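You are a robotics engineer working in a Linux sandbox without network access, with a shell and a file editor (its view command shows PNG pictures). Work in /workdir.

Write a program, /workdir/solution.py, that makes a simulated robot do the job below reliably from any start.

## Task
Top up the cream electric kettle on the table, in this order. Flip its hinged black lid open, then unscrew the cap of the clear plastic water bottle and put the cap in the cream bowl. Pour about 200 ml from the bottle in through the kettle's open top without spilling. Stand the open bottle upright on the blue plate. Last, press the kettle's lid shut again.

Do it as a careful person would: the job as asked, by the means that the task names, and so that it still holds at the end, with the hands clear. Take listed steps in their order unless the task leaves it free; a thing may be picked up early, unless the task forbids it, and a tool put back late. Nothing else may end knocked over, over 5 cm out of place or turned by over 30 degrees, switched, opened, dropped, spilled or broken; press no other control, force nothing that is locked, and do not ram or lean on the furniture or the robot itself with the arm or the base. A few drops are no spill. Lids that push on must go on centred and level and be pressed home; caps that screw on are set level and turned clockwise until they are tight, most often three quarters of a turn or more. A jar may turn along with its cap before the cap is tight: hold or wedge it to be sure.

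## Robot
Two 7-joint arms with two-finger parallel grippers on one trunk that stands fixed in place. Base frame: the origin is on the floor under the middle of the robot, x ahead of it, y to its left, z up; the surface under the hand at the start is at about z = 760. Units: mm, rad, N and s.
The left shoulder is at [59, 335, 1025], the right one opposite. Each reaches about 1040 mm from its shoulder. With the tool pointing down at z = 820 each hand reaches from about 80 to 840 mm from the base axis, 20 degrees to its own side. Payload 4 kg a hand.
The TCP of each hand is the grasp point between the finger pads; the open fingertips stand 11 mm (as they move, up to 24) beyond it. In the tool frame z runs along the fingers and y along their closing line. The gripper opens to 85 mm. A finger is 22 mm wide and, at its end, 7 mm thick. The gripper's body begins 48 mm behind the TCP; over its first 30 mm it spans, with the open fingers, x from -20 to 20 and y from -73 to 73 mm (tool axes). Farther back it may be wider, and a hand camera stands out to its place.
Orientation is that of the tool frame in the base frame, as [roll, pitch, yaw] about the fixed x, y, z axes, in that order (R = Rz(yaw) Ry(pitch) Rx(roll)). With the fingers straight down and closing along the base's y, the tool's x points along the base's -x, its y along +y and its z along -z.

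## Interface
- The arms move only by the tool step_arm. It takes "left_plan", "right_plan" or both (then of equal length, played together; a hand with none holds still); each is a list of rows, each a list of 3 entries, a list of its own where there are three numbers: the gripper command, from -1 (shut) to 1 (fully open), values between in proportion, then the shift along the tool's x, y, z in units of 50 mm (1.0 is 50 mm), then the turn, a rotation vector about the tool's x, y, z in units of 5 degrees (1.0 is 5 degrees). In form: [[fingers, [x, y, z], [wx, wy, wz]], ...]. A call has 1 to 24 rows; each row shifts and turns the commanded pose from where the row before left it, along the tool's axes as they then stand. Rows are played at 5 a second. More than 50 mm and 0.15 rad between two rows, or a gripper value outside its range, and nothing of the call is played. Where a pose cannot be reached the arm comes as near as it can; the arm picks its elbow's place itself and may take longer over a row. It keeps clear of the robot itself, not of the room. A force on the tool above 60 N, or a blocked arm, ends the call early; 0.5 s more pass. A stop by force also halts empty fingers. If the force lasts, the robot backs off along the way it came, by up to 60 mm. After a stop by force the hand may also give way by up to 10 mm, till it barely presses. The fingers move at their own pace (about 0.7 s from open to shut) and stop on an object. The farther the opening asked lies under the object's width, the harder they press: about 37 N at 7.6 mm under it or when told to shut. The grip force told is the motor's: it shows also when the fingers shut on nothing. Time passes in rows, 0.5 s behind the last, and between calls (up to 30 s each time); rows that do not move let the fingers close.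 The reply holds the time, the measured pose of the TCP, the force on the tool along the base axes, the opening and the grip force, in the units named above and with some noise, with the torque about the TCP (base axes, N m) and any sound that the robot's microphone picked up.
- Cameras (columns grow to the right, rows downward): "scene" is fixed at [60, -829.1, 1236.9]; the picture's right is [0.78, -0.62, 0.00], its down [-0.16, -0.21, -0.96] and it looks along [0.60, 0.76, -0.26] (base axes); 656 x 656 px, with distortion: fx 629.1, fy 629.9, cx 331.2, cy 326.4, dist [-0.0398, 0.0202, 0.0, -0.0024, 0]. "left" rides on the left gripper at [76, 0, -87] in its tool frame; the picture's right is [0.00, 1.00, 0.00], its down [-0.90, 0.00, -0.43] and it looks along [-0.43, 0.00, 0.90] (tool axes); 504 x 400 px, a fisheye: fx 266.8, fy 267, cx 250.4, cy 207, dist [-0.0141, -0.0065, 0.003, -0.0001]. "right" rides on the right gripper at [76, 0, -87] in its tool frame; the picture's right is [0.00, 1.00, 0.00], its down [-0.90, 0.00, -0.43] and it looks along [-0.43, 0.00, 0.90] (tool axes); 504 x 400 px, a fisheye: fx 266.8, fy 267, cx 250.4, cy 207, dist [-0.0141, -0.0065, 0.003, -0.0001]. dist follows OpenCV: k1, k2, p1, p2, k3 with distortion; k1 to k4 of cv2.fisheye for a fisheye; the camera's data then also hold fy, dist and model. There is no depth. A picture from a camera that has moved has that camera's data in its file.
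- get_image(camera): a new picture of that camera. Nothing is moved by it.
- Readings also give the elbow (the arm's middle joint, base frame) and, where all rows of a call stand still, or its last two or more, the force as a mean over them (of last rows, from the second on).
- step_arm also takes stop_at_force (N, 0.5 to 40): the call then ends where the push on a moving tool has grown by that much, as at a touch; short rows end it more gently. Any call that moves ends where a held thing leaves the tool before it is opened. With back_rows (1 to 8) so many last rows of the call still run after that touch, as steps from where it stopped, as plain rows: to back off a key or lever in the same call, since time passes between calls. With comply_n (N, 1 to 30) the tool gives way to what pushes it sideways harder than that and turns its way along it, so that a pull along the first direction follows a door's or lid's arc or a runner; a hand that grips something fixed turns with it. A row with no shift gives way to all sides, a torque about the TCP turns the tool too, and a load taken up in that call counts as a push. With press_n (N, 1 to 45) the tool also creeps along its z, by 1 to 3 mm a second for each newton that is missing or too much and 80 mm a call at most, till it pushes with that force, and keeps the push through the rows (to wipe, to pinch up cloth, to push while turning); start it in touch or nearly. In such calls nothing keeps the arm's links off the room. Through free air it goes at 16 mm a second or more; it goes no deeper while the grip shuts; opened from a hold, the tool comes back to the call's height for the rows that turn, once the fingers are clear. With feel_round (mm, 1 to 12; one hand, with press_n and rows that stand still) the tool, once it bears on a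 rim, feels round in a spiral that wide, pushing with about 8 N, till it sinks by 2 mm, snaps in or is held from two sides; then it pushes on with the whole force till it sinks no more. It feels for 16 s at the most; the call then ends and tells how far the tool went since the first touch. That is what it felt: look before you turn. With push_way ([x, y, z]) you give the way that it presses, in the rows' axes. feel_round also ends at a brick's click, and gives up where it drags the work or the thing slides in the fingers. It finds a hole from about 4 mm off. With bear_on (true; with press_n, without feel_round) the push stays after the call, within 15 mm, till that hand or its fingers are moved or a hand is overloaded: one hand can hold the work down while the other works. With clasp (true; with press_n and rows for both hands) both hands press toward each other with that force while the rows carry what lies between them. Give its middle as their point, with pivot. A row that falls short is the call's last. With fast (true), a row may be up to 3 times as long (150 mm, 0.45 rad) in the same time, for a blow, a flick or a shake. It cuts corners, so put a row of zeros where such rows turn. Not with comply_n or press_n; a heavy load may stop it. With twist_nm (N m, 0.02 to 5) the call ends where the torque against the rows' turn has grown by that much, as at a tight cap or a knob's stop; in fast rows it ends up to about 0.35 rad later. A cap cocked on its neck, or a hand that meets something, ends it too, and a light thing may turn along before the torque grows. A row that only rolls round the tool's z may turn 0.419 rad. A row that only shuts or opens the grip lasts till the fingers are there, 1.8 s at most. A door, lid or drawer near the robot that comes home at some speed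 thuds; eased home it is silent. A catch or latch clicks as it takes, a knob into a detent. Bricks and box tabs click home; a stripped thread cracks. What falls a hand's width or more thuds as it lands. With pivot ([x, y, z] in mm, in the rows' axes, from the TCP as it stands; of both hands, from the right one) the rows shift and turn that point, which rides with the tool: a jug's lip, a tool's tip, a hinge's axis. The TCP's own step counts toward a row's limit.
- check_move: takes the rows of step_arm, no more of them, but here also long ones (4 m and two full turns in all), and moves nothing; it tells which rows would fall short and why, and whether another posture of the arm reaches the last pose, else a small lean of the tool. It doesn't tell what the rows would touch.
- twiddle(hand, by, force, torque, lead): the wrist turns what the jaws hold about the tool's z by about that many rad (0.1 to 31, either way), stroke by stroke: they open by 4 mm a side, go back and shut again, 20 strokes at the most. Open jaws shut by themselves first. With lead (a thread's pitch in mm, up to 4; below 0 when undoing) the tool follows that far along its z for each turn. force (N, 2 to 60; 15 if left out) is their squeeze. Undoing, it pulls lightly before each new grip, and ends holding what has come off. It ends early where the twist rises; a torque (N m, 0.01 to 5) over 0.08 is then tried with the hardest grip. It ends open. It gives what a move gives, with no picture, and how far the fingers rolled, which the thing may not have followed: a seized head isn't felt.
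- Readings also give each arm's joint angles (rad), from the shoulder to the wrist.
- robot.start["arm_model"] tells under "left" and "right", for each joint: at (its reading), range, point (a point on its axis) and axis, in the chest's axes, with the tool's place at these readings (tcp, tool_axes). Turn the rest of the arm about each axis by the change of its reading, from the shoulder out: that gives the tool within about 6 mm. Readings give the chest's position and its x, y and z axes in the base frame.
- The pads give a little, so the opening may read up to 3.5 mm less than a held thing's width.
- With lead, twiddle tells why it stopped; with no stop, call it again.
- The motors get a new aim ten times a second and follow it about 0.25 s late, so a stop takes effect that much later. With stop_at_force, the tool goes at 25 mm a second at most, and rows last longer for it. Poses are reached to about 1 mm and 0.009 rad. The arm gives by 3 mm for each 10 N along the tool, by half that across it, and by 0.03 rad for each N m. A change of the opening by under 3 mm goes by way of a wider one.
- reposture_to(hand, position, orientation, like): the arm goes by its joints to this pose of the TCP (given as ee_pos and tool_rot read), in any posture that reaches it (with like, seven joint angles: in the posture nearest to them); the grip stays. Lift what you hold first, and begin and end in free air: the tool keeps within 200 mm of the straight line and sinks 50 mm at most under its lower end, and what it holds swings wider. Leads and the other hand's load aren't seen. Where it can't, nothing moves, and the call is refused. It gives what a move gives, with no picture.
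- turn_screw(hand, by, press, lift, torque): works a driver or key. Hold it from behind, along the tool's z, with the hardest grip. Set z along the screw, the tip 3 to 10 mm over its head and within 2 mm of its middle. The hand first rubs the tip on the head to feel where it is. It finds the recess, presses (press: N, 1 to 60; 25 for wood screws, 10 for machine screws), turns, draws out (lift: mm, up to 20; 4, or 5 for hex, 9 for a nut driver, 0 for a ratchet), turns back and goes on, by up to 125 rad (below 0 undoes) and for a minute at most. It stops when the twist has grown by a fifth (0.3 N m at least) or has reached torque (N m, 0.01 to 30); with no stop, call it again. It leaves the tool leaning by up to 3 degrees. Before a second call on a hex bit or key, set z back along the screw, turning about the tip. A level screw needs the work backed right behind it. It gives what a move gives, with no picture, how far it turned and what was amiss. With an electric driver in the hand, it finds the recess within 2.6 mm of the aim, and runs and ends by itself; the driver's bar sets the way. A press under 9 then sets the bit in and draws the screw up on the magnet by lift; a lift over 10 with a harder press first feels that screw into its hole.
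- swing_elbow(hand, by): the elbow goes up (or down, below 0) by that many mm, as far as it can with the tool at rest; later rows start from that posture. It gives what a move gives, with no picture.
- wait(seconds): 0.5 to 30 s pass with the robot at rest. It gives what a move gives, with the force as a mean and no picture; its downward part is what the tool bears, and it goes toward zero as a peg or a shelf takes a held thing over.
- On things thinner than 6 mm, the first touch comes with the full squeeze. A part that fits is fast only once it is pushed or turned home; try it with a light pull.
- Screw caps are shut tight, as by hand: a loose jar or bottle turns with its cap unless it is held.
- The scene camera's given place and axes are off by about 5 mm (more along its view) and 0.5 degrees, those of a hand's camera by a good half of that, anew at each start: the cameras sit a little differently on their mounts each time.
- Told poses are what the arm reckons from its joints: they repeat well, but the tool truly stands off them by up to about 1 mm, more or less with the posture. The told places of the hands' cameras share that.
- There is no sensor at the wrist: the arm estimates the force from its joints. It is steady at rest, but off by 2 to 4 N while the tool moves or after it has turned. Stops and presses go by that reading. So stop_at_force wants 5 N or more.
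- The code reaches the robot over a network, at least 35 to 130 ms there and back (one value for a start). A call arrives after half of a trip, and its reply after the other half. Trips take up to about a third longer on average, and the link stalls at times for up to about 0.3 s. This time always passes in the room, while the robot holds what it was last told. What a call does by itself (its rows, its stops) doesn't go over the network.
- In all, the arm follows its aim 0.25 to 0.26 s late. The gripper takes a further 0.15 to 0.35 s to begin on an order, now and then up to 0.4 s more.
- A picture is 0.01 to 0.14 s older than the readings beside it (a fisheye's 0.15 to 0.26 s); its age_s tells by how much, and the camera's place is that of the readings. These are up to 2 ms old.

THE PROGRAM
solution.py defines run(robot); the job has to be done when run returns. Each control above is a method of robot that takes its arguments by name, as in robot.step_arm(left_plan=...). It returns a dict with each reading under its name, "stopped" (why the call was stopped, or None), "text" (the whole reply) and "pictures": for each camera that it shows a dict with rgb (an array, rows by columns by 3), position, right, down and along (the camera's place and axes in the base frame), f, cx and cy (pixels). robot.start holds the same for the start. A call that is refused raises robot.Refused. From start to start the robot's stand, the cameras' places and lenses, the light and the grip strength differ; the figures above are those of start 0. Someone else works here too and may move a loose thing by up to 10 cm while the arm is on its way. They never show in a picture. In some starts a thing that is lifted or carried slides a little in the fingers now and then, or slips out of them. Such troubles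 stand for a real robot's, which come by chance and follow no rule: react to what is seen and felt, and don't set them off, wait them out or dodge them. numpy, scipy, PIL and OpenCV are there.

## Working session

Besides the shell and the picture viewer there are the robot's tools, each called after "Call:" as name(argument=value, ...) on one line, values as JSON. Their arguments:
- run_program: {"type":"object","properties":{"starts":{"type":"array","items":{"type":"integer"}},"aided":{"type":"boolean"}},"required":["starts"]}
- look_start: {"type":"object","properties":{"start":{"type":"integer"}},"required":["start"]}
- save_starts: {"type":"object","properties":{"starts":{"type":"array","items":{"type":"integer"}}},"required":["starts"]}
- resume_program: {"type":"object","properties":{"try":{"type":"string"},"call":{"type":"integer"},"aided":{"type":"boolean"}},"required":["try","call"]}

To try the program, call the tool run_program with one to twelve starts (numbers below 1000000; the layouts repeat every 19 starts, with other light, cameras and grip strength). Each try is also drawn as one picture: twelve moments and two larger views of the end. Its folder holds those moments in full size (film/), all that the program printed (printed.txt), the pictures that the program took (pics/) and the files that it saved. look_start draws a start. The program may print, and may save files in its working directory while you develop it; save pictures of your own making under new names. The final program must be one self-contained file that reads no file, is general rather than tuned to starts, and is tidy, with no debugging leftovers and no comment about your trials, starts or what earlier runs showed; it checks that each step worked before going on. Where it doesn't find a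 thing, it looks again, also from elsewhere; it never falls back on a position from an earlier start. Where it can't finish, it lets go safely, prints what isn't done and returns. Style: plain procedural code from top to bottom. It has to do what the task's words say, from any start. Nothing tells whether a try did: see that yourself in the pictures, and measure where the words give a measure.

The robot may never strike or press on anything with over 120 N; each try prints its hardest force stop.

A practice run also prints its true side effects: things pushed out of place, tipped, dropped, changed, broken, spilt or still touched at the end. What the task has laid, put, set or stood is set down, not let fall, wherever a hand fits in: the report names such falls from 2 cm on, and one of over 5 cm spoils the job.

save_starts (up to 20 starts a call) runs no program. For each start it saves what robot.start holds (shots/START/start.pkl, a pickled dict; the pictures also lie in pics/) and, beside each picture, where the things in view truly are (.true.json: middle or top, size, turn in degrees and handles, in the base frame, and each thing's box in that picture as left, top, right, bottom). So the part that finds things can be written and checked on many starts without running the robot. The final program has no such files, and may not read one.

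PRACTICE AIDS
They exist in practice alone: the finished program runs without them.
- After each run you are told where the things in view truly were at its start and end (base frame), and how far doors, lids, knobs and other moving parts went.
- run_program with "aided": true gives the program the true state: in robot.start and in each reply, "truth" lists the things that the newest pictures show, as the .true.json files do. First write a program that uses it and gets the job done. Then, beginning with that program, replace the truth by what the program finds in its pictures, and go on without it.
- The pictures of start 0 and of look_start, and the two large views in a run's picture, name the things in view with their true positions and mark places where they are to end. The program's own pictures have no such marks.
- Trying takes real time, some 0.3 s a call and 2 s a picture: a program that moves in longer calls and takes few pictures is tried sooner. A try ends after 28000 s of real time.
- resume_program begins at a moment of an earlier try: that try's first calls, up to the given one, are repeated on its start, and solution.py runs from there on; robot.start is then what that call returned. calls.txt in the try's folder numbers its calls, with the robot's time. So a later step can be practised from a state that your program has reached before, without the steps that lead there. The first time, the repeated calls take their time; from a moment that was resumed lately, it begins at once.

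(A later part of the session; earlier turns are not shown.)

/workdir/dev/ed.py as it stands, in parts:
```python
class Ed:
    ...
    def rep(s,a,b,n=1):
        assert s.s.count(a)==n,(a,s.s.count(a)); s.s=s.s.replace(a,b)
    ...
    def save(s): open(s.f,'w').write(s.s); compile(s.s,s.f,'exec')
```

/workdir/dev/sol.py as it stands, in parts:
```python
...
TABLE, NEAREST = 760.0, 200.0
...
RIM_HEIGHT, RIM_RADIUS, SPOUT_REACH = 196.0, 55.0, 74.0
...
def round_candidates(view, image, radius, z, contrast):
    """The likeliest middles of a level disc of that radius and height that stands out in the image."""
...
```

```bash
cd /workdir && sed -n 830,1260p dev/sol.py
```

```text
        draw_back(job)
    if job.held["left"] is None:
        to_lookout(job, "right")
        for hand, names in SURVEYED.items():
            view = look(job, hand)
            for name in names:
                spot(job, view, name)
        set_fingers(job, "left", 85)
        close_in(job, "left", "bottle", bottle_way)
        grip(job, "left", "bottle", BOTTLE_WIDTH)
        job.ring, job.picked_up_at = (RING_HEIGHT - HOLD_HEIGHT) * X, job.places["bottle"]


def see_grasp(job):
    """Note where the bottle's ring now is in the tool frame. Returns the view if it shows a sound grasp, else None.

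    If the bottle has slid down to its shoulder the fingers may hide the ring, but their gap tells where it is.
    """
    view = look(job, "left")
    (position, axes), gap = pose(job, "left"), job.reading["left_finger_gap"]
    if gap < BOTTLE_WIDTH - 6:
        height = np.interp(gap / 2, PROFILE_RADIUS[:3:-1], PROFILE_HEIGHT[:3:-1]) + FINGER_WIDTH / 2
        job.ring = (RING_HEIGHT - height) * X
    ring = None if job.capped else find_ring(view, position + axes @ job.ring, axes[:, [1, 2, 0]])
    if ring is not None:
        job.ring = axes.T @ (ring - position)
    return None if ring is None or has_slid(job) else view


def slide(job):
    return job.ring - (RING_HEIGHT - HOLD_HEIGHT) * X


def has_slid(job):
    return np.any(np.abs(slide(job)) > SLIDE_LIMITS)


def bottle_axis(job):
    """The way up along the held bottle in the tool frame. Toward the palm it may have shifted as well as leaned."""
    return unit(np.array([max(job.ring[0], 60), has_slid(job) * job.ring[1], 0.5 * job.ring[2]]))


def held_bottle(job):
    """The foot of the held bottle and the way up along it."""
    position, axes = pose(job, "left")
    up = axes @ bottle_axis(job)
    return position + axes @ job.ring - RING_HEIGHT * up, up


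def left_heading(job):
    return heading_and_pitch(pose(job, "left")[1])[0]


def bottle_pose(job, mouth, heading, tilt=0):
    """The left tool's pose that has the bottle's mouth at a point, tilted to the left of the heading."""
    up = bottle_axis(job)
    axes = turn(toward(heading), -tilt) @ tool_axes(heading, 0) @ turn(np.cross(up, X), np.degrees(1))
    return mouth - axes @ (job.ring + (BOTTLE_HEIGHT - RING_HEIGHT) * up), axes


def carrying_path(job, goal, heading, short=0):
    """A low path for the upright bottle that ends with its foot at the goal, or so many mm short of it."""
    foot, height = held_bottle(job)[0], max(goal[2], TABLE + CARRY_HEIGHT)
    for name, radius, top in (("plate", PLATE_RADIUS, PLATE_HEIGHT), ("bowl", BOWL_RADIUS, BOWL_HEIGHT)):
        if off_line(job.places[name], foot, goal) < radius + 45:
            height = max(height, TABLE + top + CARRY_HEIGHT)
    path = []
    for share in np.linspace(0, 1 - short / max(apart(foot, goal), 1), 7):
        mouth = at_height(foot + share * (goal - foot), height + BOTTLE_HEIGHT)
        position, axes = bottle_pose(job, mouth, (1 - share) * left_heading(job) + share * heading)
        while 0 < share < 1 and cramped("left", position, axes):
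            position = position + 5 * axes[:, 2]
        path.append((position, axes))
    return path if short else path + [bottle_pose(job, goal + BOTTLE_HEIGHT * Z, heading)]


def carry_over(job, goal):
    """Carry the upright bottle to just over a place, the last part in short stages with a look at the grasp."""
    over = goal + CARRY_HEIGHT * Z
    for heading in side_headings(job, goal):
        if in_reach(job, "left", carrying_path(job, over, heading) + way_in(goal + HOLD_HEIGHT * Z, heading)[:0:-1]):
            for short in (140, 100, 60, 0):
                if short == 0 or apart(held_bottle(job)[0], goal) > short + 15:
                    see_grasp(job)
                    follow(job, "left", carrying_path(job, over, heading, short), 20, 4)
            return
    raise Trouble("the place for the bottle is out of reach")


def lower_bottle(job, goal):
    """Lower the bottle onto a place under it; True if it stands there."""
    see_grasp(job)
    job.places["bottle"] = goal
    position, axes = bottle_pose(job, goal + BOTTLE_HEIGHT * Z, left_heading(job))
    return lower(job, "left", position, axes, slack=6 + 0.1 * np.linalg.norm(slide(job)))


def leave_bottle(job):
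    release(job, "left", 85)
    follow(job, "left", way_in(pose(job, "left")[0], left_heading(job))[-2:0:-1], 15, 5)


def move_bottle(job, goal):
    carry_over(job, goal)
    if not lower_bottle(job, goal):
        raise Trouble("the bottle does not stand on the table")


def put_bottle_down(job):
    if job.held["left"] == "bottle":
        foot = held_bottle(job)[0]
        if foot[2] > job.places["bottle"][2] + 5 or apart(foot, job.places["bottle"]) > 10:
            move_bottle(job, free_spot(job, job.picked_up_at, ("kettle", "bowl", "plate")))
        leave_bottle(job)


# ---------------------------------------------------------------- the cap

def cap_way(job):
    top = job.places["bottle"] + CAP_TOP * Z
    return [(top + over * Z, leaned("right", top + over * Z, tool_axes(-90, 90))) for over in (100, 45, 9)]


def cap_in_reach(foot):
    return wrist_distance("right", foot + (CAP_TOP + 45) * Z, tool_axes(0, 90)) < WRIST_REACH


def unscrew_cap(job):
    if not job.capped:
        return
    hold_bottle(job)
    if not cap_in_reach(job.places["bottle"]):
        move_bottle(job, free_spot(job, job.places["bottle"], ("kettle", "bowl", "plate"),
                                   lambda point: cap_in_reach(point + 10 * unit(point - SHOULDER["right"]))))
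    set_fingers(job, "right", 45)
    close_in(job, "right", "bottle", cap_way)
    for _ in range(3):
        job.reading = job.robot.twiddle(hand="right", by=-12, force=25, lead=-3, torque=2.0)
        if "come off" in job.reading["text"]:
            break
    else:
        raise Trouble("the cap has not come off")
    job.fingers["right"], job.held["right"] = -1.0, "cap"
    try:
        shift(job, "right", 40 * Z, 10)
    finally:
        expected = job.places["bottle"] + RING_HEIGHT * Z
        ring = find_ring(look(job, "left"), expected, np.eye(3))
        job.capped = ring is None or abs(ring[2] - expected[2]) > 6
    if job.capped:
        raise Trouble("the bottle's neck is not free")


def way_down(place, heights):
    """Poses of the right hand at these heights over a place."""
    heading = min(bearing(place - SHOULDER["right"]) + 150, 170)
    points = [at_height(place, TABLE + height) for height in heights]
    return [(point, leaned("right", point, tool_axes(heading, 90))) for point in points]


def loose_cap_way(job):
    """The way down to the loose cap, with the hand turned and leaned to keep clear of the things around."""
    cap = job.places["cap"]
    around = [name for name in BULK if apart(cap, job.places[name]) > BULK[name][0]]
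    choices = []
    for heading in bearing(cap - SHOULDER["right"]) + np.arange(150, -160, -15):
        for pitch in (90, 100, 110, 120):
            axes = tool_axes(heading, pitch)
            room = hand_room(job, cap - CAP_GRIP * axes[:, 2], axes, around)
            if room > 2:
                choices.append((0.4 * pitch - min(room, 20), axes))
    for _, axes in sorted(choices, key=lambda choice: choice[0]):
        way = [(cap - back * axes[:, 2], axes) for back in (220, 130, 85)]
        if in_reach(job, "right", route(job, "right", *way[0]) + way[1:]):
            return way
    raise Trouble("the cap lies where the hand can't get at it")


def pick_up_cap(job):
    set_fingers(job, "right", 50)
    close_in(job, "right", "cap", loose_cap_way)
    position, axes = pose(job, "right")
    goal = job.places["cap"] - CAP_GRIP * axes[:, 2]
    try:
        follow(job, "right", [(goal, axes)], 4, touch=6)
        if np.linalg.norm(pose(job, "right")[0] - goal) > 10:
            raise Trouble("something is in the way to the cap")
        grip(job, "right", "cap", 2 * CAP_RADIUS)
    finally:
        follow(job, "right", [(position - 100 * axes[:, 2], axes)], 15)


def lay_cap(job, floor):
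    """Lay the cap down on what is under it at that height, and rise; True if it was laid."""
    position, axes = pose(job, "right")
    laid = lower(job, "right", at_height(position, floor + 23), axes, slack=15)
    if laid:
        release(job, "right", 42)
    follow(job, "right", [(at_height(position, TABLE + 200), axes)], 25)
    return laid


def cap_in_bowl(job):
    search(job, "right", "bowl")
    search(job, "right", "cap")
    return apart(job.places["cap"], job.places["bowl"]) < BOWL_RADIUS - 20


def put_cap_in_bowl(job):
    if job.held["right"] is None:
        put_bottle_down(job)
        draw_back(job)
        if cap_in_bowl(job):
            return
        pick_up_cap(job)
    for _ in range(3):
        close_in(job, "right", "bowl", lambda job: way_down(job.places["bowl"], (260, 160, 100)))
        if lay_cap(job, TABLE + BOWL_FLOOR):
            break
    if job.held["right"] or not cap_in_bowl(job):
        raise Trouble("the cap is not in the bowl")


# ---------------------------------------------------------------- pouring

def pour_pose(job, heading, tilt):
    """The left tool's pose at a tilt. With a bottle that has slid, the hand still keeps its distance."""
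    short, over = (np.interp(tilt, POUR_TILT, table) for table in (POUR_SHORT, POUR_OVER))
    short -= has_slid(job) * slide(job)[0] * np.sin(np.radians(tilt))
    mouth = at_height(job.places["kettle"], TABLE + RIM_HEIGHT + over) - short * toward(heading + 90)
    return bottle_pose(job, mouth, heading, tilt)


def bottle_tilt(job):
    return np.degrees(np.arccos(np.clip(held_bottle(job)[1][2], -1, 1)))


def tip(job, heading, end, swing, touch=None):
    """Tip the bottle to a tilt by so many degrees a row; True if it is stopped by a touch."""
    tilts = np.linspace(bottle_tilt(job), end, int(abs(end - bottle_tilt(job)) / swing) + 2)[1:]
    return follow(job, "left", [pour_pose(job, heading, tilt) for tilt in tilts], touch=touch)


def tip_back(job, heading):
    """End the flow, then bring the bottle upright, feeling for the table in case it slides on the way."""
    tip(job, heading, min(bottle_tilt(job), 55), 4)
    for _ in range(4):
        see_grasp(job)
        if not tip(job, heading, 0, 4, touch=12):
            return
    raise Trouble("the bottle can't be brought upright")


def watch_kettle(job):
    for _ in range(3):
        to_watch(job)
        if stays(job, look(job, "right"), "kettle", 50):
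            return
        search(job, "right", "kettle")
    raise Trouble("the open kettle can't be kept in sight")


def come_to_kettle(job):
    """Carry the bottle up beside the kettle's spout, and return the hand's heading there."""
    for offset in (0, 10, -10, 20, -20, 30, -30, 40):
        heading = job.places["kettle"][2] - 90 + offset
        foot = at_height(job.places["kettle"], TABLE + CARRY_HEIGHT)
        path = carrying_path(job, foot - POUR_SHORT[0] * toward(heading + 90), heading)
        if in_reach(job, "left", path + [pour_pose(job, heading, tilt) for tilt in POUR_TILT]):
            follow(job, "left", path, 20, 4)
            return heading
    raise Trouble("the kettle is out of reach")


def pour_down_to(job, heading, volume, goal):
    """Tip the bottle over the kettle till about the goal is left in it, unless it slides or the kettle is moved."""
    onset, last = tilt_keeping(volume), tilt_keeping(goal - POUR_LAG_ML)
    try:
        tip(job, heading, min(onset - 14, 62), 4)
        if see_grasp(job) and stays(job, look(job, "right"), "kettle", 15):
            tip(job, heading, onset - 3, 2)
            tip(job, heading, last, 0.7)
            see_grasp(job)
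            if not has_slid(job):
                job.reading = job.robot.wait(seconds=3.3)
    finally:
        if job.held["left"]:
            tip_back(job, heading)


def pour(job):
    for _ in range(8):
        hold_bottle(job)
        watch_kettle(job)
        heading = come_to_kettle(job)
        view = see_grasp(job)
        level = view and water_level(view, *held_bottle(job))
        if level:
            volume = volume_upright(level)
            job.full = job.full or volume
            if job.full - volume > POUR_ML - 20:
                print(f"Poured about {job.full - volume:.0f} ml.")
                return
            if stays(job, look(job, "right"), "kettle", 15):
                pour_down_to(job, heading, volume, job.full - POUR_ML)
    raise Trouble("too little has been poured")


def on_plate(job):
    return apart(job.places["bottle"], job.places["plate"]) < PLATE_RADIUS - 55


def plate_floor(job):
    """The middle of the plate's floor, or a spot a little short of it at the end of the left arm's reach."""
    way = at_height(job.places["plate"] - SHOULDER["left"], 0)
    return job.places["plate"] + PLATE_FLOOR * Z - np.clip(np.linalg.norm(way) - LEVEL_REACH, 0, 25) * unit(way)


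def stand_bottle(job):
    to_lookout(job, "right")
    search(job, "right", "plate")
    if job.held["left"] is None:
        search(job, "left", "bottle")
        if on_plate(job):
            return
        hold_bottle(job)
    for _ in range(4):
        carry_over(job, plate_floor(job))
        if stays(job, look(job, "right"), "plate", 15):
            if lower_bottle(job, plate_floor(job)):
                leave_bottle(job)
                break
        search(job, "right", "plate")
    if job.held["left"] or not (spot(job, look(job, "left"), "bottle") and on_plate(job)):
        raise Trouble("the bottle does not stand on the plate")


# ---------------------------------------------------------------- the job

def draw_back(job):
    """Let go of the lid, and take the hands that carry nothing back to their places of rest."""
    if job.held["right"] is None:
        to_lookout(job, "right")
    if job.held["left"] != "bottle":
        release(job, "left", 85)
        position, axes = pose(job, "left")
        if job.wrist_up and position[2] < TABLE + HOLD_HEIGHT + 50:
            leave_bottle(job)
        elif not job.wrist_up and position[2] < TRAVEL_HEIGHT - 60:
            shift(job, "left", -50 * axes[:, 2])
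        to_lookout(job, "left")


def put_cap_down(job):
    if job.held["right"]:
        place = free_spot(job, job.places["bowl"], BULK, lambda point: apart(point, job.places["bottle"]) > 150)
        travel(job, "right", *way_down(place, [260])[0])
        follow(job, "right", way_down(place, [100]), 25, touch=12)
        lay_cap(job, TABLE)


def attempt(job, step):
    try:
        step(job)
        return True
    except (Trouble, job.robot.Refused) as trouble:
        print("Trouble:", trouble)
        return False


def run(robot):
    job = SimpleNamespace(
        robot=robot, reading=robot.start, mounts={hand: np.zeros(6) for hand in LOOKOUTS},
        fingers={hand: 1.0 for hand in LOOKOUTS}, held={hand: None for hand in LOOKOUTS},
        wrist_up=False, places={}, lid=0, lid_in_doubt=False, capped=True,
        picked_up_at=None, ring=None, full=None)
    steps = [("find the things", survey), ("open the kettle's lid", open_lid), ("unscrew the cap", unscrew_cap),
             ("put the cap in the bowl", put_cap_in_bowl), ("pour the water", pour),
             ("stand the bottle on the plate", stand_bottle), ("press the lid shut", shut_lid),
             ("clear the hands", draw_back)]
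    for number, (_, step) in enumerate(steps):
        for _ in range(3):
            if attempt(job, step):
                break
            attempt(job, draw_back)
        else:
            for way_out in (put_cap_down, draw_back, put_bottle_down, draw_back):
                attempt(job, way_out)
            print("Not done:", "; ".join(name for name, _ in steps[number:]))
            return
    print("The kettle is topped up.")
```

```bash
cd /workdir && cat dev/ed.py && ls dev && cat dev/scen.py && cat solution.py && ls runs | tail -15
```

```text
class Ed:
    def __init__(s,f='/workdir/dev/sol.py'): s.f=f; s.s=open(f).read()
    def rep(s,a,b,n=1):
        assert s.s.count(a)==n,(a,s.s.count(a)); s.s=s.s.replace(a,b)
    def between(s,a,b,new):
        i=s.s.index(a); j=s.s.index(b,i) if b else len(s.s); s.s=s.s[:i]+new+s.s[j:]
    def save(s): open(s.f,'w').write(s.s); compile(s.s,s.f,'exec')
G.npy
__pycache__
base.py
brief.sh
cal3.py
calib.py
calib2.py
cam.py
ed.py
ev.py
flow.py
mont.py
scen.py
sol.py
sol_v1.py
solution_wrapper.py
t1.py
t10.py
t11.py
t12.py
t13.py
t14.py
t2.py
t3.py
t4.py
t5.py
t6.py
t7.py
t8.py
t9.py
wrap.py
wrapper_solution.py
"""dev: staged troubles"""
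import os,numpy as np
def pick(n,tag):
    for i in range(n):
        try: os.mkdir('/tmp/scen_%s_%d'%(tag,i)); return i
        except FileExistsError: pass
def before(sol,name,f,nth=1):
    g=getattr(sol,name); c=[0]
    def h(job,*a,**k):
        c[0]+=1
        if c[0]==nth: f(job)
        return g(job,*a,**k)
    h.__name__=name; setattr(sol,name,h)
def move_bottle(sol,P,d):
    def f(job):
        old=job.places['bottle'].copy()
        sol.hold_bottle(job); sol.move_bottle(job,old+[*d,0]); sol.leave_bottle(job)
        sol.travel(job,'left',*sol.changeover_pose(True))
        job.places['bottle']=old; P.say('STAGED')
    before(sol,'unscrew_cap',f)
def move_bowl(sol,P,d):
    def f(job):
        b=job.places['bowl']; ax=sol.tool_axes(180,90); p=sol.at_height(b+[0,-70,0],760+52)
        sol.set_fingers(job,'right',40); sol.travel(job,'right',p+[0,0,150],ax); sol.follow(job,'right',[(p,ax)],20)
        sol.set_fingers(job,'right',0); sol.follow(job,'right',[(p+[0,0,2],ax),(p+[*d,2],ax),(p+[*d,0],ax)],8)
        sol.set_fingers(job,'right',40); sol.follow(job,'right',[(p+[*d,200],ax)],20); sol.to_lookout(job,'right'); P.say('STAGED')
    before(sol,'open_lid',f)
def move_plate(sol,P,d):
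    def f(job):
        b=job.places['plate']; u=sol.unit(np.array([*d,0.])); p=sol.at_height(b+20*u,760+40); ax=sol.leaned('right',p+[0,0,200],sol.tool_axes(150,90))
        sol.set_fingers(job,'right',0); sol.travel(job,'right',p+[0,0,200],ax); sol.follow(job,'right',[(p,ax)],20)
        sol.shift(job,'right',-25*sol.Z,3,touch=6)
        k=sol.plan(job,'right',[(sol.pose(job,'right')[0]+np.array([*d,0])*s*1.25,ax) for s in np.linspace(0,1,20)])
        job.reading=job.robot.step_arm(**k)
        sol.shift(job,'right',200*sol.Z); sol.set_fingers(job,'right',85); sol.to_lookout(job,'right'); P.say('STAGED')
    before(sol,'open_lid',f)
def move_kettle(sol,P,d,when='open_lid'):
    def f(job):
        k=job.places['kettle']; p=sol.at_height(k,760+176)+98*sol.toward(k[2]); ax=sol.tool_axes(k[2]-180,40 if job.lid else 70)
        ax=sol.knob_pose(k,40,0)[1]
        sol.bend_wrist(job,False); sol.set_fingers(job,'left',60); sol.travel(job,'left',p-120*ax[:,2],ax); sol.follow(job,'left',[(p,ax)],20)
        sol.set_fingers(job,'left',0); sol.follow(job,'left',[(p+[0,0,2],ax),(p+[*d,2],ax),(p+[*d,0],ax)],6)
        sol.set_fingers(job,'left',60); sol.follow(job,'left',[(p+[*d,0]-120*ax[:,2],ax)],20); sol.set_fingers(job,'left',85); sol.to_lookout(job,'left'); P.say('STAGED')
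    before(sol,when,f)
def drop_cap(sol,P,d):
    def f(job):
        p,ax=sol.pose(job,'right'); sol.follow(job,'right',[(p+[*d,0],ax)],20)
        job.reading=job.robot.step_arm(right_plan=[[0.2,[0,0,0],[0,0,0]]]); job.reading=job.robot.step_arm(right_plan=[[-1,[0,0,0],[0,0,0]]]); P.say('STAGED')
    before(sol,'put_cap_in_bowl',f)
def put_cap(sol,P,xy,floor=0):
    def f(job):
        place=np.array([*xy,760.]); sol.travel(job,'right',*sol.way_down(place,[260])[0]); sol.follow(job,'right',sol.way_down(place,[100]),25); sol.lay_cap(job,760+floor); sol.to_lookout(job,'right'); P.say('STAGED')
    before(sol,'put_cap_in_bowl',f)
def drop_bottle(sol,P,when,nth=1):
    def f(job):
        if when=='lower_bottle' or True:
            job.reading=job.robot.step_arm(left_plan=[[1,[0,0,0],[0,0,0]]]); sol.shift(job,'left',-60*sol.pose(job,'left')[1][:,2]); job.reading=job.robot.step_arm(left_plan=[[-1,[0,0,0],[0,0,0]]]); P.say('STAGED')
    before(sol,when,f,nth)
def run(robot,S,flow=False):
    import wrap
    i=int(os.getcwd().split('start')[-1]); print('SCENARIO',S[i])
    wrap.run(robot,flow=flow,patch=lambda sol,P:[globals()[s[0]](sol,P,*s[1:]) for s in (S[i] if isinstance(S[i],list) else [S[i]])])
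def high_grip(sol,P,d,tilt,nth=1):
    """the bottle is held d mm higher than the program thinks, from the given tilt on"""
    tp=sol.tip; c=[0]
    def tip(job,heading,end,swing,touch=None):
        if end>30 and sol.bottle_tilt(job)<10:
            c[0]+=1
            if c[0]==nth:
                ring=job.ring.copy(); sol.lower_bottle(job,sol.at_height(sol.held_bottle(job)[0],760)); job.held['left']=None
                sol.set_fingers(job,'left',85); sol.shift(job,'left',d*sol.Z); sol.set_fingers(job,'left',0); job.held['left']='bottle'
                job.ring=ring-d*sol.X; tp(job,heading,tilt,4); job.ring=ring; P.say('STAGED')
        return tp(job,heading,end,swing,touch)
    sol.tip=tip
def loosen(sol,P,when,nth,row,rows,gap):
    """the fingers ease to that gap for some rows in the nth left move made within a function"""
    import inspect
    pl=sol.plan; c=[0]
    def plan(job,hand,path):
        k=pl(job,hand,path); st=[x.function for x in inspect.stack(0)]
        if hand=='left' and when in st and 'in_reach' not in st:
            c[0]+=1
            if c[0]==nth:
                for r in k['left_plan'][row:row+rows]: r[0]=gap/42.5-1
                P.say('STAGED',len(k['left_plan']))
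        return k
    sol.plan=plan
import sys; sys.path.insert(0,'/workdir/dev')
import scen
S={13:('move_bottle',(-100,0)),14:('move_bottle',(-45,85)),15:('move_bowl',(30,90)),16:('move_bottle',(-80,60)),17:('move_bottle',(0,100)),
   18:('move_bottle',(90,20)),19:('drop_cap',(20,-60)),20:('move_plate',(-20,80)),21:('move_kettle',(-70,-70)),22:('move_kettle',(95,-20),'unscrew_cap'),
   23:('move_bottle',(10,-85)),24:('drop_bottle','tip',1)}
def run(robot): scen.run(robot,S)
025_start7
025_start8
025_start9
026_start13
026_start14
026_start15
026_start16
026_start17
026_start18
026_start19
026_start20
026_start21
026_start22
026_start23
026_start24
```

```bash
cd /workdir/dev && python3 - <<'E'
from ed import Ed
e=Ed()
e.rep('''        for middle in round_candidates(view, dark, RIM_RADIUS + 1, TABLE + RIM_HEIGHT + 2, 0.5):
            for quarter in np.arange(-90, 270, 3).reshape(4, -1):
''','''        # An open kettle looks much alike from several sides, so it is sought only near its last heading.
        headings = last[2] + np.arange(-45, 45, 3) if angle else np.arange(-90, 270, 3)
        for middle in round_candidates(view, dark, RIM_RADIUS + 1, TABLE + RIM_HEIGHT + 2, 0.5):
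            for quarter in headings.reshape(-1, 30):
''')
e.save()
E
awk 'length>120' sol.py; cd /workdir; cat > solution.py <<'E'
import sys; sys.path.insert(0,'/workdir/dev')
import scen
S={22:('move_kettle',(95,-20),'unscrew_cap'),34:('move_kettle',(-40,70),'unscrew_cap'),35:('move_kettle',(50,50),'unscrew_cap'),36:('move_kettle',(-60,20),'unscrew_cap'),
   37:('move_kettle',(30,-60),'unscrew_cap'),38:('move_kettle',(70,60))}
def run(robot): scen.run(robot,S)
E
```

```text
(no output)
```

Call:
run_program(starts=[22,34,35,36,37,38], aided=true)

```text
start 22: the program ran to its end; ended at 203 s after 93 calls; force stops 0; side effects: kettle was pushed out of place; picture: runs/027_start22/film.png
truly, at the start (base frame, mm): electric kettle lid middle [619.0, 134.0, 959.0], turned to -0.0 degrees (shut 0.0, open 82.0); water bottle middle [590.0, -120.0, 866.0], turned 90.0 degrees; electric kettle middle [620.0, 162.0, 858.0], turned 90.0 degrees; side plate middle [710.0, -330.0, 770.0], turned 90.0 degrees; lid middle [590.0, -120.0, 970.0], turned 90.0 degrees
truly, at the end (base frame, mm): electric kettle lid middle [712.0, 161.0, 1016.0], turned to 81.8 degrees (shut 0.0, open 82.0); water bottle middle [590.0, -119.0, 866.0], turned 91.0 degrees; electric kettle middle [712.0, 139.0, 858.0], turned 89.0 degrees; side plate middle [710.0, -330.0, 770.0], turned 90.0 degrees; cereal bowl middle [490.0, -300.0, 794.0], turned 90.0 degrees; lid middle [489.0, -300.0, 774.0], turned -25.0 degrees
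truly, parts that move: electric kettle lid turns from 0 (shut) to 82 (open) degrees: -0 at the start, -0 to 82 on the way, 81.8 at the end; electric kettle switch turns from 0 (shut) to 14 (open) degrees: -0 at the start, -0 to -0 on the way, 0 at the end
SCENARIO ('move_kettle', (95, -20), 'unscrew_cap')
Trouble: the right hand did not get through: out of reach
Trouble: the right hand did not get through: out of reach
Trouble: the right hand did not get through: out of reach
Not done: pour the water; stand the bottle on the plate; press the lid shut; clear the hands
real 282 s

start 34: the program ran to its end; ended at 221 s after 99 calls; force stops 0; side effects: kettle was pushed out of place; picture: runs/027_start34/film.png
truly, at the start (base frame, mm): electric kettle lid middle [619.0, 183.0, 959.0], turned to -0.0 degrees (shut 0.0, open 82.0); water bottle middle [590.0, -70.0, 866.0], turned 90.0 degrees; electric kettle middle [620.0, 211.0, 858.0], turned 90.0 degrees; side plate middle [710.0, -280.0, 770.0], turned 90.0 degrees; lid middle [590.0, -70.0, 970.0], turned 90.0 degrees; cereal bowl middle [490.0, -250.0, 794.0], turned 90.0 degrees
truly, at the end (base frame, mm): electric kettle lid middle [581.0, 303.0, 1016.0], turned to 81.9 degrees (shut 0.0, open 82.0); water bottle middle [590.0, -70.0, 866.0], turned 91.0 degrees; electric kettle middle [582.0, 281.0, 858.0], turned 91.0 degrees; side plate middle [710.0, -280.0, 770.0], turned 90.0 degrees; cereal bowl middle [490.0, -250.0, 794.0], turned 90.0 degrees; lid middle [490.0, -249.0, 774.0], turned -18.0 degrees; electric kettle switch middle [678.0, 307.0, 782.0], turned to 0.0 degrees (shut 0.0, open 14.0)
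truly, parts that move: electric kettle lid turns from 0 (shut) to 82 (open) degrees: -0 at the start, -0 to 82 on the way, 81.9 at the end; electric kettle switch turns from 0 (shut) to 14 (open) degrees: -0 at the start, -0 to -0 on the way, 0 at the end
SCENARIO ('move_kettle', (-40, 70), 'unscrew_cap')
Trouble: the right hand did not get through: out of reach
Trouble: the right hand did not get through: out of reach
Trouble: the right hand did not get through: out of reach
Not done: pour the water; stand the bottle on the plate; press the lid shut; clear the hands
real 321 s

start 35: the program ran to its end; ended at 284 s after 156 calls; force stops 0; side effects: kettle was pushed out of place; picture: runs/027_start35/film.png
truly, at the start (base frame, mm): electric kettle lid middle [569.0, 183.0, 959.0], turned to -0.0 degrees (shut 0.0, open 82.0); water bottle middle [540.0, -70.0, 866.0], turned 90.0 degrees; electric kettle middle [570.0, 211.0, 858.0], turned 90.0 degrees; side plate middle [660.0, -280.0, 770.0], turned 90.0 degrees; lid middle [540.0, -70.0, 970.0], turned 90.0 degrees; cereal bowl middle [440.0, -250.0, 794.0], turned 90.0 degrees
truly, at the end (base frame, mm): electric kettle lid middle [616.0, 233.0, 959.0], turned to -0.0 degrees (shut 0.0, open 82.0); water bottle middle [656.0, -283.0, 873.0], turned 87.0 degrees; electric kettle middle [618.0, 261.0, 858.0], turned 88.0 degrees; side plate middle [660.0, -280.0, 770.0], turned 90.0 degrees; cereal bowl middle [440.0, -250.0, 794.0], turned 90.0 degrees; lid middle [439.0, -249.0, 774.0], turned -16.0 degrees
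truly, parts that move: electric kettle lid turns from 0 (shut) to 82 (open) degrees: -0 at the start, -0 to 82 on the way, -0 at the end; electric kettle switch turns from 0 (shut) to 14 (open) degrees: -0 at the start, -0 to -0 on the way, 0 at the end
SCENARIO ('move_kettle', (50, 50), 'unscrew_cap')
Poured about 201 ml.
The kettle is topped up.
real 443 s

start 36: the program ran to its end; ended at 281 s after 155 calls; force stops 0; side effects: kettle was pushed out of place; picture: runs/027_start36/film.png
truly, at the start (base frame, mm): electric kettle lid middle [619.0, 183.0, 959.0], turned to -0.0 degrees (shut 0.0, open 82.0); water bottle middle [590.0, -70.0, 866.0], turned 90.0 degrees; electric kettle middle [620.0, 211.0, 858.0], turned 90.0 degrees; side plate middle [710.0, -280.0, 770.0], turned 90.0 degrees; lid middle [590.0, -70.0, 970.0], turned 90.0 degrees; cereal bowl middle [490.0, -250.0, 794.0], turned 90.0 degrees
truly, at the end (base frame, mm): electric kettle lid middle [562.0, 205.0, 959.0], turned to -0.0 degrees (shut 0.0, open 82.0); water bottle middle [708.0, -281.0, 873.0], turned 84.0 degrees; electric kettle middle [562.0, 233.0, 858.0], turned 91.0 degrees; side plate middle [710.0, -280.0, 770.0], turned 90.0 degrees; cereal bowl middle [490.0, -250.0, 794.0], turned 90.0 degrees; electric kettle switch middle [659.0, 258.0, 782.0], turned to 0.0 degrees (shut 0.0, open 14.0); lid middle [489.0, -250.0, 774.0], turned -19.0 degrees
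truly, parts that move: electric kettle lid turns from 0 (shut) to 82 (open) degrees: -0 at the start, -0 to 82 on the way, -0 at the end; electric kettle switch turns from 0 (shut) to 14 (open) degrees: -0 at the start, -0 to -0 on the way, 0 at the end
SCENARIO ('move_kettle', (-60, 20), 'unscrew_cap')
Poured about 200 ml.
The kettle is topped up.
real 435 s

start 37: the program ran to its end; ended at 378 s after 203 calls; force stops 0; side effects: kettle was pushed out of place; picture: runs/027_start37/film.png
truly, at the start (base frame, mm): electric kettle lid middle [619.0, 184.0, 959.0], turned to -0.0 degrees (shut 0.0, open 82.0); water bottle middle [590.0, -70.0, 866.0], turned 90.0 degrees; electric kettle middle [620.0, 212.0, 858.0], turned 90.0 degrees; side plate middle [710.0, -280.0, 770.0], turned 90.0 degrees; lid middle [590.0, -70.0, 970.0], turned 90.0 degrees; cereal bowl middle [490.0, -250.0, 794.0], turned 90.0 degrees
truly, at the end (base frame, mm): electric kettle lid middle [646.0, 127.0, 959.0], turned to -0.0 degrees (shut 0.0, open 82.0); water bottle middle [703.0, -278.0, 873.0], turned 63.0 degrees; electric kettle middle [646.0, 155.0, 858.0], turned 89.0 degrees; side plate middle [710.0, -280.0, 770.0], turned 90.0 degrees; cereal bowl middle [490.0, -250.0, 794.0], turned 90.0 degrees; lid middle [488.0, -249.0, 774.0], turned -17.0 degrees
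truly, parts that move: electric kettle lid turns from 0 (shut) to 82 (open) degrees: -0 at the start, -0 to 82 on the way, -0 at the end; electric kettle switch turns from 0 (shut) to 14 (open) degrees: -0 at the start, -0 to -0 on the way, 0 at the end
SCENARIO ('move_kettle', (30, -60), 'unscrew_cap')
The bottle has slid by 10 mm and is taken anew.
Poured about 199 ml.
The kettle is topped up.
real 525 s

start 38: the program ran to its end; ended at 290 s after 162 calls; force stops 0; side effects: kettle was pushed out of place; picture: runs/027_start38/film.png
truly, at the start (base frame, mm): electric kettle lid middle [619.0, 134.0, 959.0], turned to -0.0 degrees (shut 0.0, open 82.0); water bottle middle [590.0, -120.0, 866.0], turned 90.0 degrees; electric kettle middle [620.0, 162.0, 858.0], turned 90.0 degrees; side plate middle [710.0, -330.0, 770.0], turned 90.0 degrees; lid middle [590.0, -120.0, 970.0], turned 90.0 degrees
truly, at the end (base frame, mm): electric kettle lid middle [683.0, 192.0, 959.0], turned to -0.0 degrees (shut 0.0, open 82.0); water bottle middle [708.0, -330.0, 873.0], turned 86.0 degrees; electric kettle middle [685.0, 220.0, 858.0], turned 87.0 degrees; side plate middle [710.0, -330.0, 770.0], turned 90.0 degrees; cereal bowl middle [490.0, -300.0, 794.0], turned 90.0 degrees; lid middle [490.0, -300.0, 774.0], turned -25.0 degrees
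truly, parts that move: electric kettle lid turns from 0 (shut) to 82 (open) degrees: -0 at the start, -0 to 82 on the way, -0 at the end; electric kettle switch turns from 0 (shut) to 14 (open) degrees: -0 at the start, -0 to -0 on the way, 0 at the end
SCENARIO ('move_kettle', (70, 60))
Poured about 200 ml.
The kettle is topped up.
real 450 s
```

```bash
cd /workdir && grep -n "heading" dev/sol.py | sed -n 1,5p >/dev/null; for s in 22 34; do echo == $s; tail -45 runs/027_start$s/log.txt | cut -c1-220; done; cat dev/wrap.py
```

```text
== 22
      TRUTH moved lid [590.0, -120.0, 970.0] -> [590.0, -119.0, 1018.0] yaw 11.0 tilt 0 now None
       find_ring [ 591.9 -120.5  959.8]
       attempt unscrew_cap True
66 t=137.9 put_cap_in_bowl/close_in R 12 p [ 490.2 -302.  1020.4] F [ 0.9  0.2 -2.9] gap 31.3 el [ 194 -340 1424] q [-0.   0.3 -0.1  1.6  0.   1.3  2.6]  
68   pic v068_r put_cap_in_bowl/close_in
      TRUTH moved lid [590.0, -119.0, 1018.0] -> [490.0, -303.0, 1005.0] yaw -25.0 tilt 0 now None
       spot bowl [ 489.3 -300.2  760. ] 
69 t=144.3 put_cap_in_bowl/close_in R 11 p [ 489.7 -299.   920. ] F [1.8 1.4 0.7] gap 31.3 el [ 233 -341 1408] q [-0.   0.4 -0.1  1.8  0.1  1.   2.6]  
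71   pic v071_r put_cap_in_bowl/close_in
      TRUTH moved lid [490.0, -303.0, 1005.0] -> [490.0, -299.0, 905.0] yaw -25.0 tilt 0 now None
       spot bowl [ 489.3 -299.5  760. ] 
72 t=148.7 put_cap_in_bowl/close_in R 7 p [ 489.4 -299.5  860.1] F [-1.2 -1.3  1.2] gap 31.3 el [ 269 -342 1390] q [-0.   0.5 -0.1  1.8  0.1  0.8  2.5]  
73 t=151.2 put_cap_in_bowl/lay_cap/lower R 5 p [ 489.2 -299.4  811.4] F [ 1.9  2.2 -1.7] gap 31.3 el [ 300 -337 1370] q [-0.   0.6 -0.1  1.9  0.1  0.7  2.5]  
74 t=153.6 put_cap_in_bowl/lay_cap/lower R 13 p [ 489.2 -299.5  791.3] F [-0.4 -1.9  0.4] gap 31.3 el [ 314 -336 1360] q [-0.   0.7 -0.1  1.9  0.1  0.6  2.5] stopped in row 9 (right hand): the force on the tool changed b
75 t=154.9 lay_cap/release/set_fingers R 1 p [ 489.4 -299.4  791.3] F [ 0.5 -1.5 -0.6] gap 42.1 el [ 315 -337 1360] q [-0.   0.7 -0.1  1.9  0.1  0.6  2.5]  
76 t=156.9 put_cap_in_bowl/lay_cap R 7 p [ 489.8 -299.3  960.2] F [-0.8 -1.2 -1.4] gap 42.1 el [ 214 -341 1416] q [-0.   0.4 -0.1  1.7  0.1  1.1  2.6]  
78   pic v078_r put_cap_in_bowl/cap_in_bowl/search
      TRUTH moved lid [490.0, -299.0, 905.0] -> [489.0, -300.0, 774.0] yaw -25.0 tilt 0 now None
       spot bowl [ 489.1 -299.8  760. ] 
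80   pic v080_r put_cap_in_bowl/cap_in_bowl/search
       spot cap [ 490.8 -300.4  769. ] 
       attempt put_cap_in_bowl True
81 t=161.9 pour/watch_kettle/to_watch R 19 p [ 567.5 -249.2 1136. ] F [-2.3  0.3 -0.2] gap 42.1 el [ 336 -343 1342] q [-0.   0.7 -0.3  0.6 -0.   2.1  2.3]  ['right hand out of reach, approached as far as the arm can: row
       attempt pour False
82 t=164.1 draw_back/to_lookout R 8 p [ 429.7 -350.2 1199.2] F [-0.4 -0.4 -0.8] gap 42.1 el [  52 -333 1446] q [-0.3 -0.  -0.3  1.4  0.   1.5  2.9]  
       attempt draw_back True
83 t=168.9 pour/watch_kettle/to_watch R 22 p [ 596.3 -135.6 1150.2] F [-0.2 -0.3 -1.2] gap 42.1 el [ 413 -382 1249] q [-0.1  1.  -0.8  0.3 -0.3  2.1  1.6]  ['right hand out of reach, approached as far as the arm can: row
       attempt pour False
84 t=172.8 draw_back/to_lookout R 16 p [ 428.7 -349.5 1198.6] F [-0.4 -1.4 -0.7] gap 42.1 el [  50 -331 1446] q [-0.7 -0.  -0.7  1.4  0.1  1.5  2.9]  
       attempt draw_back True
85 t=177.7 pour/watch_kettle/to_watch R 22 p [ 598.7 -134.9 1150. ] F [-0.5 -0.2  0.3] gap 42.1 el [ 421 -392 1232] q [-0.1  1.1 -1.2  0.3  0.1  2.1  1.5]  ['right hand out of reach, approached as far as the arm can: row
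       attempt pour False
86 t=181.8 draw_back/to_lookout R 16 p [ 430.  -350.3 1199.5] F [ 0.2 -0.6 -1.2] gap 42.1 el [  65 -414 1437] q [-1.4  0.2 -1.6  1.4  0.3  1.6  2.6]  
       attempt draw_back True
       attempt put_cap_down True
       attempt draw_back True
87 t=183.2 leave_bottle/release/set_fingers L 1 p [ 592.9 -122.2  870.4] F [-0.1  0.2  0.3] gap 85.1 el [ 366   89 1184] q [ 0.7  1.2 -0.   2.   0.  -1.6  0. ]  
88 t=186.7 put_bottle_down/leave_bottle L 14 p [532.  -69.7 945.3] F [ 0.8 -0.9 -0.1] gap 85.1 el [ 235  199 1385] q [ 0.7  0.5 -0.   2.2 -0.  -0.6  0. ]  
       attempt put_bottle_down True
89 t=187.5 draw_back/release/set_fingers L 1 p [532.2 -69.7 945.6] F [ 1.  -0.6 -0.1] gap 85.1 el [ 235  200 1385] q [ 0.7  0.5 -0.   2.2 -0.  -0.6  0. ]  
90 t=190.1 draw_back/to_lookout/bend_wrist L 10 p [ 649.2   -5.8 1139.5] F [ 0.  -2.2  0.3] gap 85.1 el [ 186  272 1422] q [ 0.5  0.3 -0.   1.9  0.  -0.4  0. ]  
91 t=195.5 draw_back/to_lookout/bend_wrist L 0 p [ 474.6   94.8 1140.2] F [ 0.8 -3.1 -0.7] gap 85.1 el [ 114  309 1442] q [ 0.5  0.1 -0.   1.5  0.   1.2  0. ]  
92 t=200.9 draw_back/to_lookout L 24 p [ 525.5  198.3 1186.3] F [ 1.8 -3.5  1.2] gap 85.1 el [ 227  245 1402] q [ 0.5  0.5  0.5  0.8 -0.2  1.9 -2.1]  
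93 t=202.8 draw_back/to_lookout L 7 p [ 540.2  230.3 1199.7] F [ 2.7 -1.7  1.1] gap 85.1 el [ 177  265 1424] q [ 0.6  0.3  0.6  1.1 -0.3  1.6 -2.6]  
       attempt draw_back True
== 34
       spot bowl [ 489.3 -250.1  760. ] 
69 t=147.7 put_cap_in_bowl/close_in R 10 p [ 490.4 -250.1  919.6] F [-0.4  1.   0. ] gap 31.1 el [ 242 -328 1404] q [ 0.   0.4 -0.2  1.7  0.1  1.   2.5]  
71   pic v071_r put_cap_in_bowl/close_in
      TRUTH moved lid [489.0, -251.0, 1010.0] -> [490.0, -250.0, 913.0] yaw -19.0 tilt 0 now None
       spot bowl [ 489.  -249.9  760. ] 
72 t=152.7 put_cap_in_bowl/close_in R 6 p [ 489.2 -249.4  859.5] F [0.1 0.5 1.4] gap 31.1 el [ 275 -325 1386] q [ 0.1  0.5 -0.2  1.8  0.1  0.8  2.5]  
73 t=155.2 put_cap_in_bowl/lay_cap/lower R 4 p [ 488.5 -249.1  811.6] F [-0.1 -0.9 -0.8] gap 31.1 el [ 305 -318 1367] q [ 0.1  0.6 -0.2  1.9  0.2  0.7  2.5]  
74 t=157.7 put_cap_in_bowl/lay_cap/lower R 13 p [ 489.5 -249.7  791.3] F [0.7 0.5 0.1] gap 31.1 el [ 319 -316 1356] q [ 0.1  0.7 -0.2  1.9  0.2  0.6  2.5] stopped in row 10 (right hand): the force on the tool changed by 
75 t=158.9 lay_cap/release/set_fingers R 1 p [ 489.9 -248.9  791.2] F [ 1.2  0.4 -0.8] gap 41.4 el [ 319 -316 1356] q [ 0.1  0.7 -0.2  1.9  0.2  0.6  2.5]  
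76 t=160.8 put_cap_in_bowl/lay_cap R 7 p [ 489.  -250.5  960.4] F [ 0.7  0.3 -1.1] gap 41.4 el [ 220 -336 1414] q [ 0.   0.4 -0.2  1.7  0.1  1.1  2.5]  
78   pic v078_r put_cap_in_bowl/cap_in_bowl/search
      TRUTH moved lid [490.0, -250.0, 913.0] -> [490.0, -249.0, 774.0] yaw -18.0 tilt 0 now None
       spot bowl [ 489.1 -250.   760. ] 
80   pic v080_r put_cap_in_bowl/cap_in_bowl/search
       spot cap [ 491.5 -249.3  769. ] 
       attempt put_cap_in_bowl True
81 t=169.2 pour/watch_kettle/to_watch R 24 p [ 419.6   10.5 1148.7] F [-0.8 -1.8 -1.7] gap 41.4 el [  52 -341 1445] q [ 0.5 -0.  -0.1  1.8 -0.4  0.7  0.5]  
82 t=169.9 pour/watch_kettle/to_watch R 3 p [ 419.6   10.4 1149.1] F [-0.8 -1.5 -2.3] gap 41.4 el [  52 -341 1445] q [ 0.5 -0.  -0.1  1.8 -0.4  0.7  0.5]  ['right hand out of reach, approached as far as the arm can: row 
       attempt pour False
83 t=175.3 draw_back/to_lookout R 24 p [ 431.4 -350.8 1197.5] F [ 0.3  1.3 -1.3] gap 41.4 el [  54 -335 1446] q [-0.1 -0.  -0.1  1.4  0.   1.5  2.9]  
84 t=176.1 draw_back/to_lookout R 1 p [ 430.2 -349.2 1199.9] F [ 0.  -0.4 -1.4] gap 41.4 el [  52 -334 1445] q [-0.1 -0.  -0.1  1.4  0.1  1.5  2.9]  
       attempt draw_back True
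85 t=181.5 pour/watch_kettle/to_watch R 24 p [ 415.2   10.3 1150.6] F [-2.  -1.5 -2. ] gap 41.4 el [  44 -345 1445] q [ 0.5 -0.  -0.1  1.9 -0.4  0.6  0.6]  ['right hand out of reach, approached as far as the arm can: row
86 t=182.2 pour/watch_kettle/to_watch R 1 p [ 415.3   10.2 1150.5] F [-2.3 -1.6 -2. ] gap 41.4 el [  44 -345 1445] q [ 0.5 -0.  -0.1  1.9 -0.4  0.6  0.6]  ['right hand out of reach, approached as far as the arm can: row 
       attempt pour False
87 t=187.6 draw_back/to_lookout R 24 p [ 430.9 -349.5 1202.1] F [ 0.3 -0.5 -0.6] gap 41.4 el [  56 -335 1446] q [-0.1 -0.  -0.1  1.4  0.1  1.5  2.9]  
88 t=188.4 draw_back/to_lookout R 1 p [ 429.3 -349.8 1199.6] F [-0.2  0.1 -1.4] gap 41.4 el [  52 -335 1445] q [-0.1 -0.  -0.1  1.4  0.1  1.5  2.9]  
       attempt draw_back True
89 t=193.7 pour/watch_kettle/to_watch R 24 p [ 413.8   10.3 1150.4] F [-1.7 -1.4 -2.2] gap 41.4 el [  41 -345 1445] q [ 0.5 -0.1 -0.2  1.9 -0.4  0.6  0.6]  ['right hand out of reach, approached as far as the arm can: row
90 t=194.5 pour/watch_kettle/to_watch R 1 p [ 413.9   10.1 1150.3] F [-1.3 -1.5 -2.3] gap 41.4 el [  41 -345 1445] q [ 0.5 -0.1 -0.2  1.9 -0.4  0.6  0.6]  ['right hand out of reach, approached as far as the arm can: row 
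       attempt pour False
91 t=199.9 draw_back/to_lookout R 24 p [ 429.8 -349.8 1200.5] F [ 0.8  0.8 -1. ] gap 41.4 el [  53 -335 1446] q [-0.1 -0.  -0.1  1.4  0.1  1.5  2.9]  
92 t=200.7 draw_back/to_lookout R 1 p [ 429.8 -349.1 1201. ] F [ 0.4  0.2 -1.7] gap 41.4 el [  52 -334 1446] q [-0.1 -0.  -0.1  1.4  0.1  1.5  2.9]  
       attempt draw_back True
       attempt put_cap_down True
       attempt draw_back True
93 t=201.8 leave_bottle/release/set_fingers L 1 p [591.9 -70.5 869.9] F [-0.1 -0.1  1.7] gap 85.1 el [ 379  104 1180] q [ 0.6  1.2 -0.   2.1  0.  -1.7  0. ]  
94 t=205.0 put_bottle_down/leave_bottle L 13 p [528.  -21.9 944.4] F [-0.2  1.2  0.7] gap 85.1 el [ 231  216 1392] q [ 0.6  0.5 -0.   2.3 -0.  -0.7  0. ]  
       attempt put_bottle_down True
95 t=205.8 draw_back/release/set_fingers L 1 p [528.1 -21.9 944.3] F [-0.1  1.5  0.8] gap 85.1 el [ 231  216 1392] q [ 0.6  0.5 -0.   2.3 -0.  -0.7  0. ]  
96 t=208.1 draw_back/to_lookout/bend_wrist L 9 p [ 649.2   -4.8 1140.4] F [-0.6 -0.2  0.8] gap 85.1 el [ 186  273 1422] q [ 0.5  0.3 -0.1  1.9  0.  -0.4  0. ]  
97 t=213.5 draw_back/to_lookout/bend_wrist L 0 p [ 475.1   95.  1139.7] F [-1.3  2.1 -1.3] gap 85.1 el [ 113  307 1442] q [ 0.5  0.1 -0.   1.5 -0.   1.2  0. ]  
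98 t=218.9 draw_back/to_lookout L 24 p [ 524.4  198.5 1185.5] F [-1.4  3.4  3.1] gap 85.1 el [ 226  243 1402] q [ 0.5  0.5  0.5  0.9 -0.2  1.9 -2.1]  
99 t=220.9 draw_back/to_lookout L 7 p [ 539.8  229.9 1200.5] F [-2.5  4.1  3.9] gap 85.1 el [ 176  267 1424] q [ 0.5  0.3  0.6  1.1 -0.3  1.6 -2.6]  
       attempt draw_back True
"""dev wrapper: logging, no-flow switch"""
import sys,time,pickle,inspect,importlib.util,os,shutil
import numpy as np
np.set_printoptions(precision=1,suppress=True,linewidth=220)
def load():
    shutil.copy('/workdir/dev/sol.py','sol_used.py')
    spec=importlib.util.spec_from_file_location('sol_used','sol_used.py'); m=importlib.util.module_from_spec(spec); spec.loader.exec_module(m); return m
class Proxy:
    def __init__(s,robot,sol,scene):
        s._r=robot; s.start=robot.start; s.Refused=robot.Refused; s.n=0; s.t=0; s.pic=0; s.truth={}; s.sol=sol; s.scene=scene; s.last=robot.start; s.log=open('log.txt','w'); s.ms=[]
        s.note(robot.start)
    def say(s,*a): print(*a,file=s.log,flush=True)
    def note(s,r):
        for t in r.get('truth') or []:
            c=np.array(t['centre']); o=s.truth.get(t['name'])
            if o is not None and np.linalg.norm(np.array(o['centre'])-c)>2.5: s.say('      TRUTH moved',t['name'],o['centre'],'->',t['centre'],'yaw',t.get('yaw'),'tilt',t.get('tilt'),'now',t.get('now'))
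            if o is None or np.linalg.norm(np.array(o['centre'])-c)>2.5: s.truth[t['name']]=t
    def __getattr__(s,name):
        f=getattr(s._r,name)
        def g(**k):
            r=f(**k); s.n+=1
            st=[x.function for x in inspect.stack(0)[1:] if 'sol_used' in x.filename and x.function not in('run','attempt','follow','look','travel')][:3][::-1]
            if name=='get_image':
                s.pic+=1
                pickle.dump(dict(pic=r['pictures'][k['camera']],truth=r.get('truth'),r={a:b for a,b in s.last.items() if a!='pictures'},stack=st),open('v%03d_%s.pkl'%(s.n,k['camera'][0]),'wb'))
                s.say('%d   pic v%03d_%s'%(s.n,s.n,k['camera'][0]),'/'.join(st)); s.note(r)
            elif name=='check_move':
                if 'short' in r['text']: s.say(s.n,'  check:',r['text'][:140])
            else:
                s.last=r; s.t=r['t']
                ex=[l for l in r['text'].split('\n') if not l.startswith(('left_','right_','t:','chest','left joints','right joints','stopped'))]
                h='left' if 'left_plan' in k or k.get('hand')=='left' else 'right' if name!='wait' else None
                if h: s.say(s.n,'t=%.1f'%r['t'],'/'.join(st),h[0].upper(),len(k.get(h+'_plan',[])),'p',np.array(r[h+'_ee_pos']),'F',np.array(r[h+'_wrist_force']),'gap',r[h+'_finger_gap'],'el',np.round(r[h+'_elbow']).astype(int),'q',np.array(r[h+"_joint angles"]),(r['stopped'] or '')[:90],str(ex)[:200] if ex else '')
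                elif ex or r['stopped']: s.say(s.n,'wait',r['stopped'],ex)
            return r
        return g
def run(robot,flow=False,scene=False,patch=None):
    sol=load(); P=Proxy(robot,sol,scene)
    pickle.dump({k:v for k,v in robot.start.items()},open('start.pkl','wb'))
    def wrap(name,show):
        f=getattr(sol,name)
        def g(*a,**k):
            o=f(*a,**k)
            if name!='fit_kettle' or o[0]>0.45: P.say('      ',name,show(o,*a))
            return o
        setattr(sol,name,g)
    wrap('spot',lambda o,job,v,n:'%s %s %s'%(n,job.places.get(n) if o else 'NOT FOUND',job.lid if n=='kettle' else ''))
    wrap('fit_kettle',lambda o,*a:'%s share %.2f'%(o[1],o[0]))
    wrap('see_grasp',lambda o,job:job.ring)
    wrap('water_level',lambda o,*a:o)
    wrap('find_mount',lambda o,*a:o)
    wrap('find_ring',lambda o,*a:o)
    wrap('attempt',lambda o,job,step:'%s %s'%(step.__name__,o))
    if not flow:
        real=sol.volume_upright; st={'poured':0}
        sol.tilt_keeping=lambda v: 66 if v>350 else 68
        tp=sol.tip
        def tip(job,heading,end,swing,touch=None):
            if swing==0.7: st['poured']=200
            return tp(job,heading,end,swing,touch)
        sol.tip=tip; sol.volume_upright=lambda l: real(l)-st['poured']
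    if patch: patch(sol,P)
    t=time.time()
    try: sol.run(P)
    finally: print('real %.0f s'%(time.time()-t))
```

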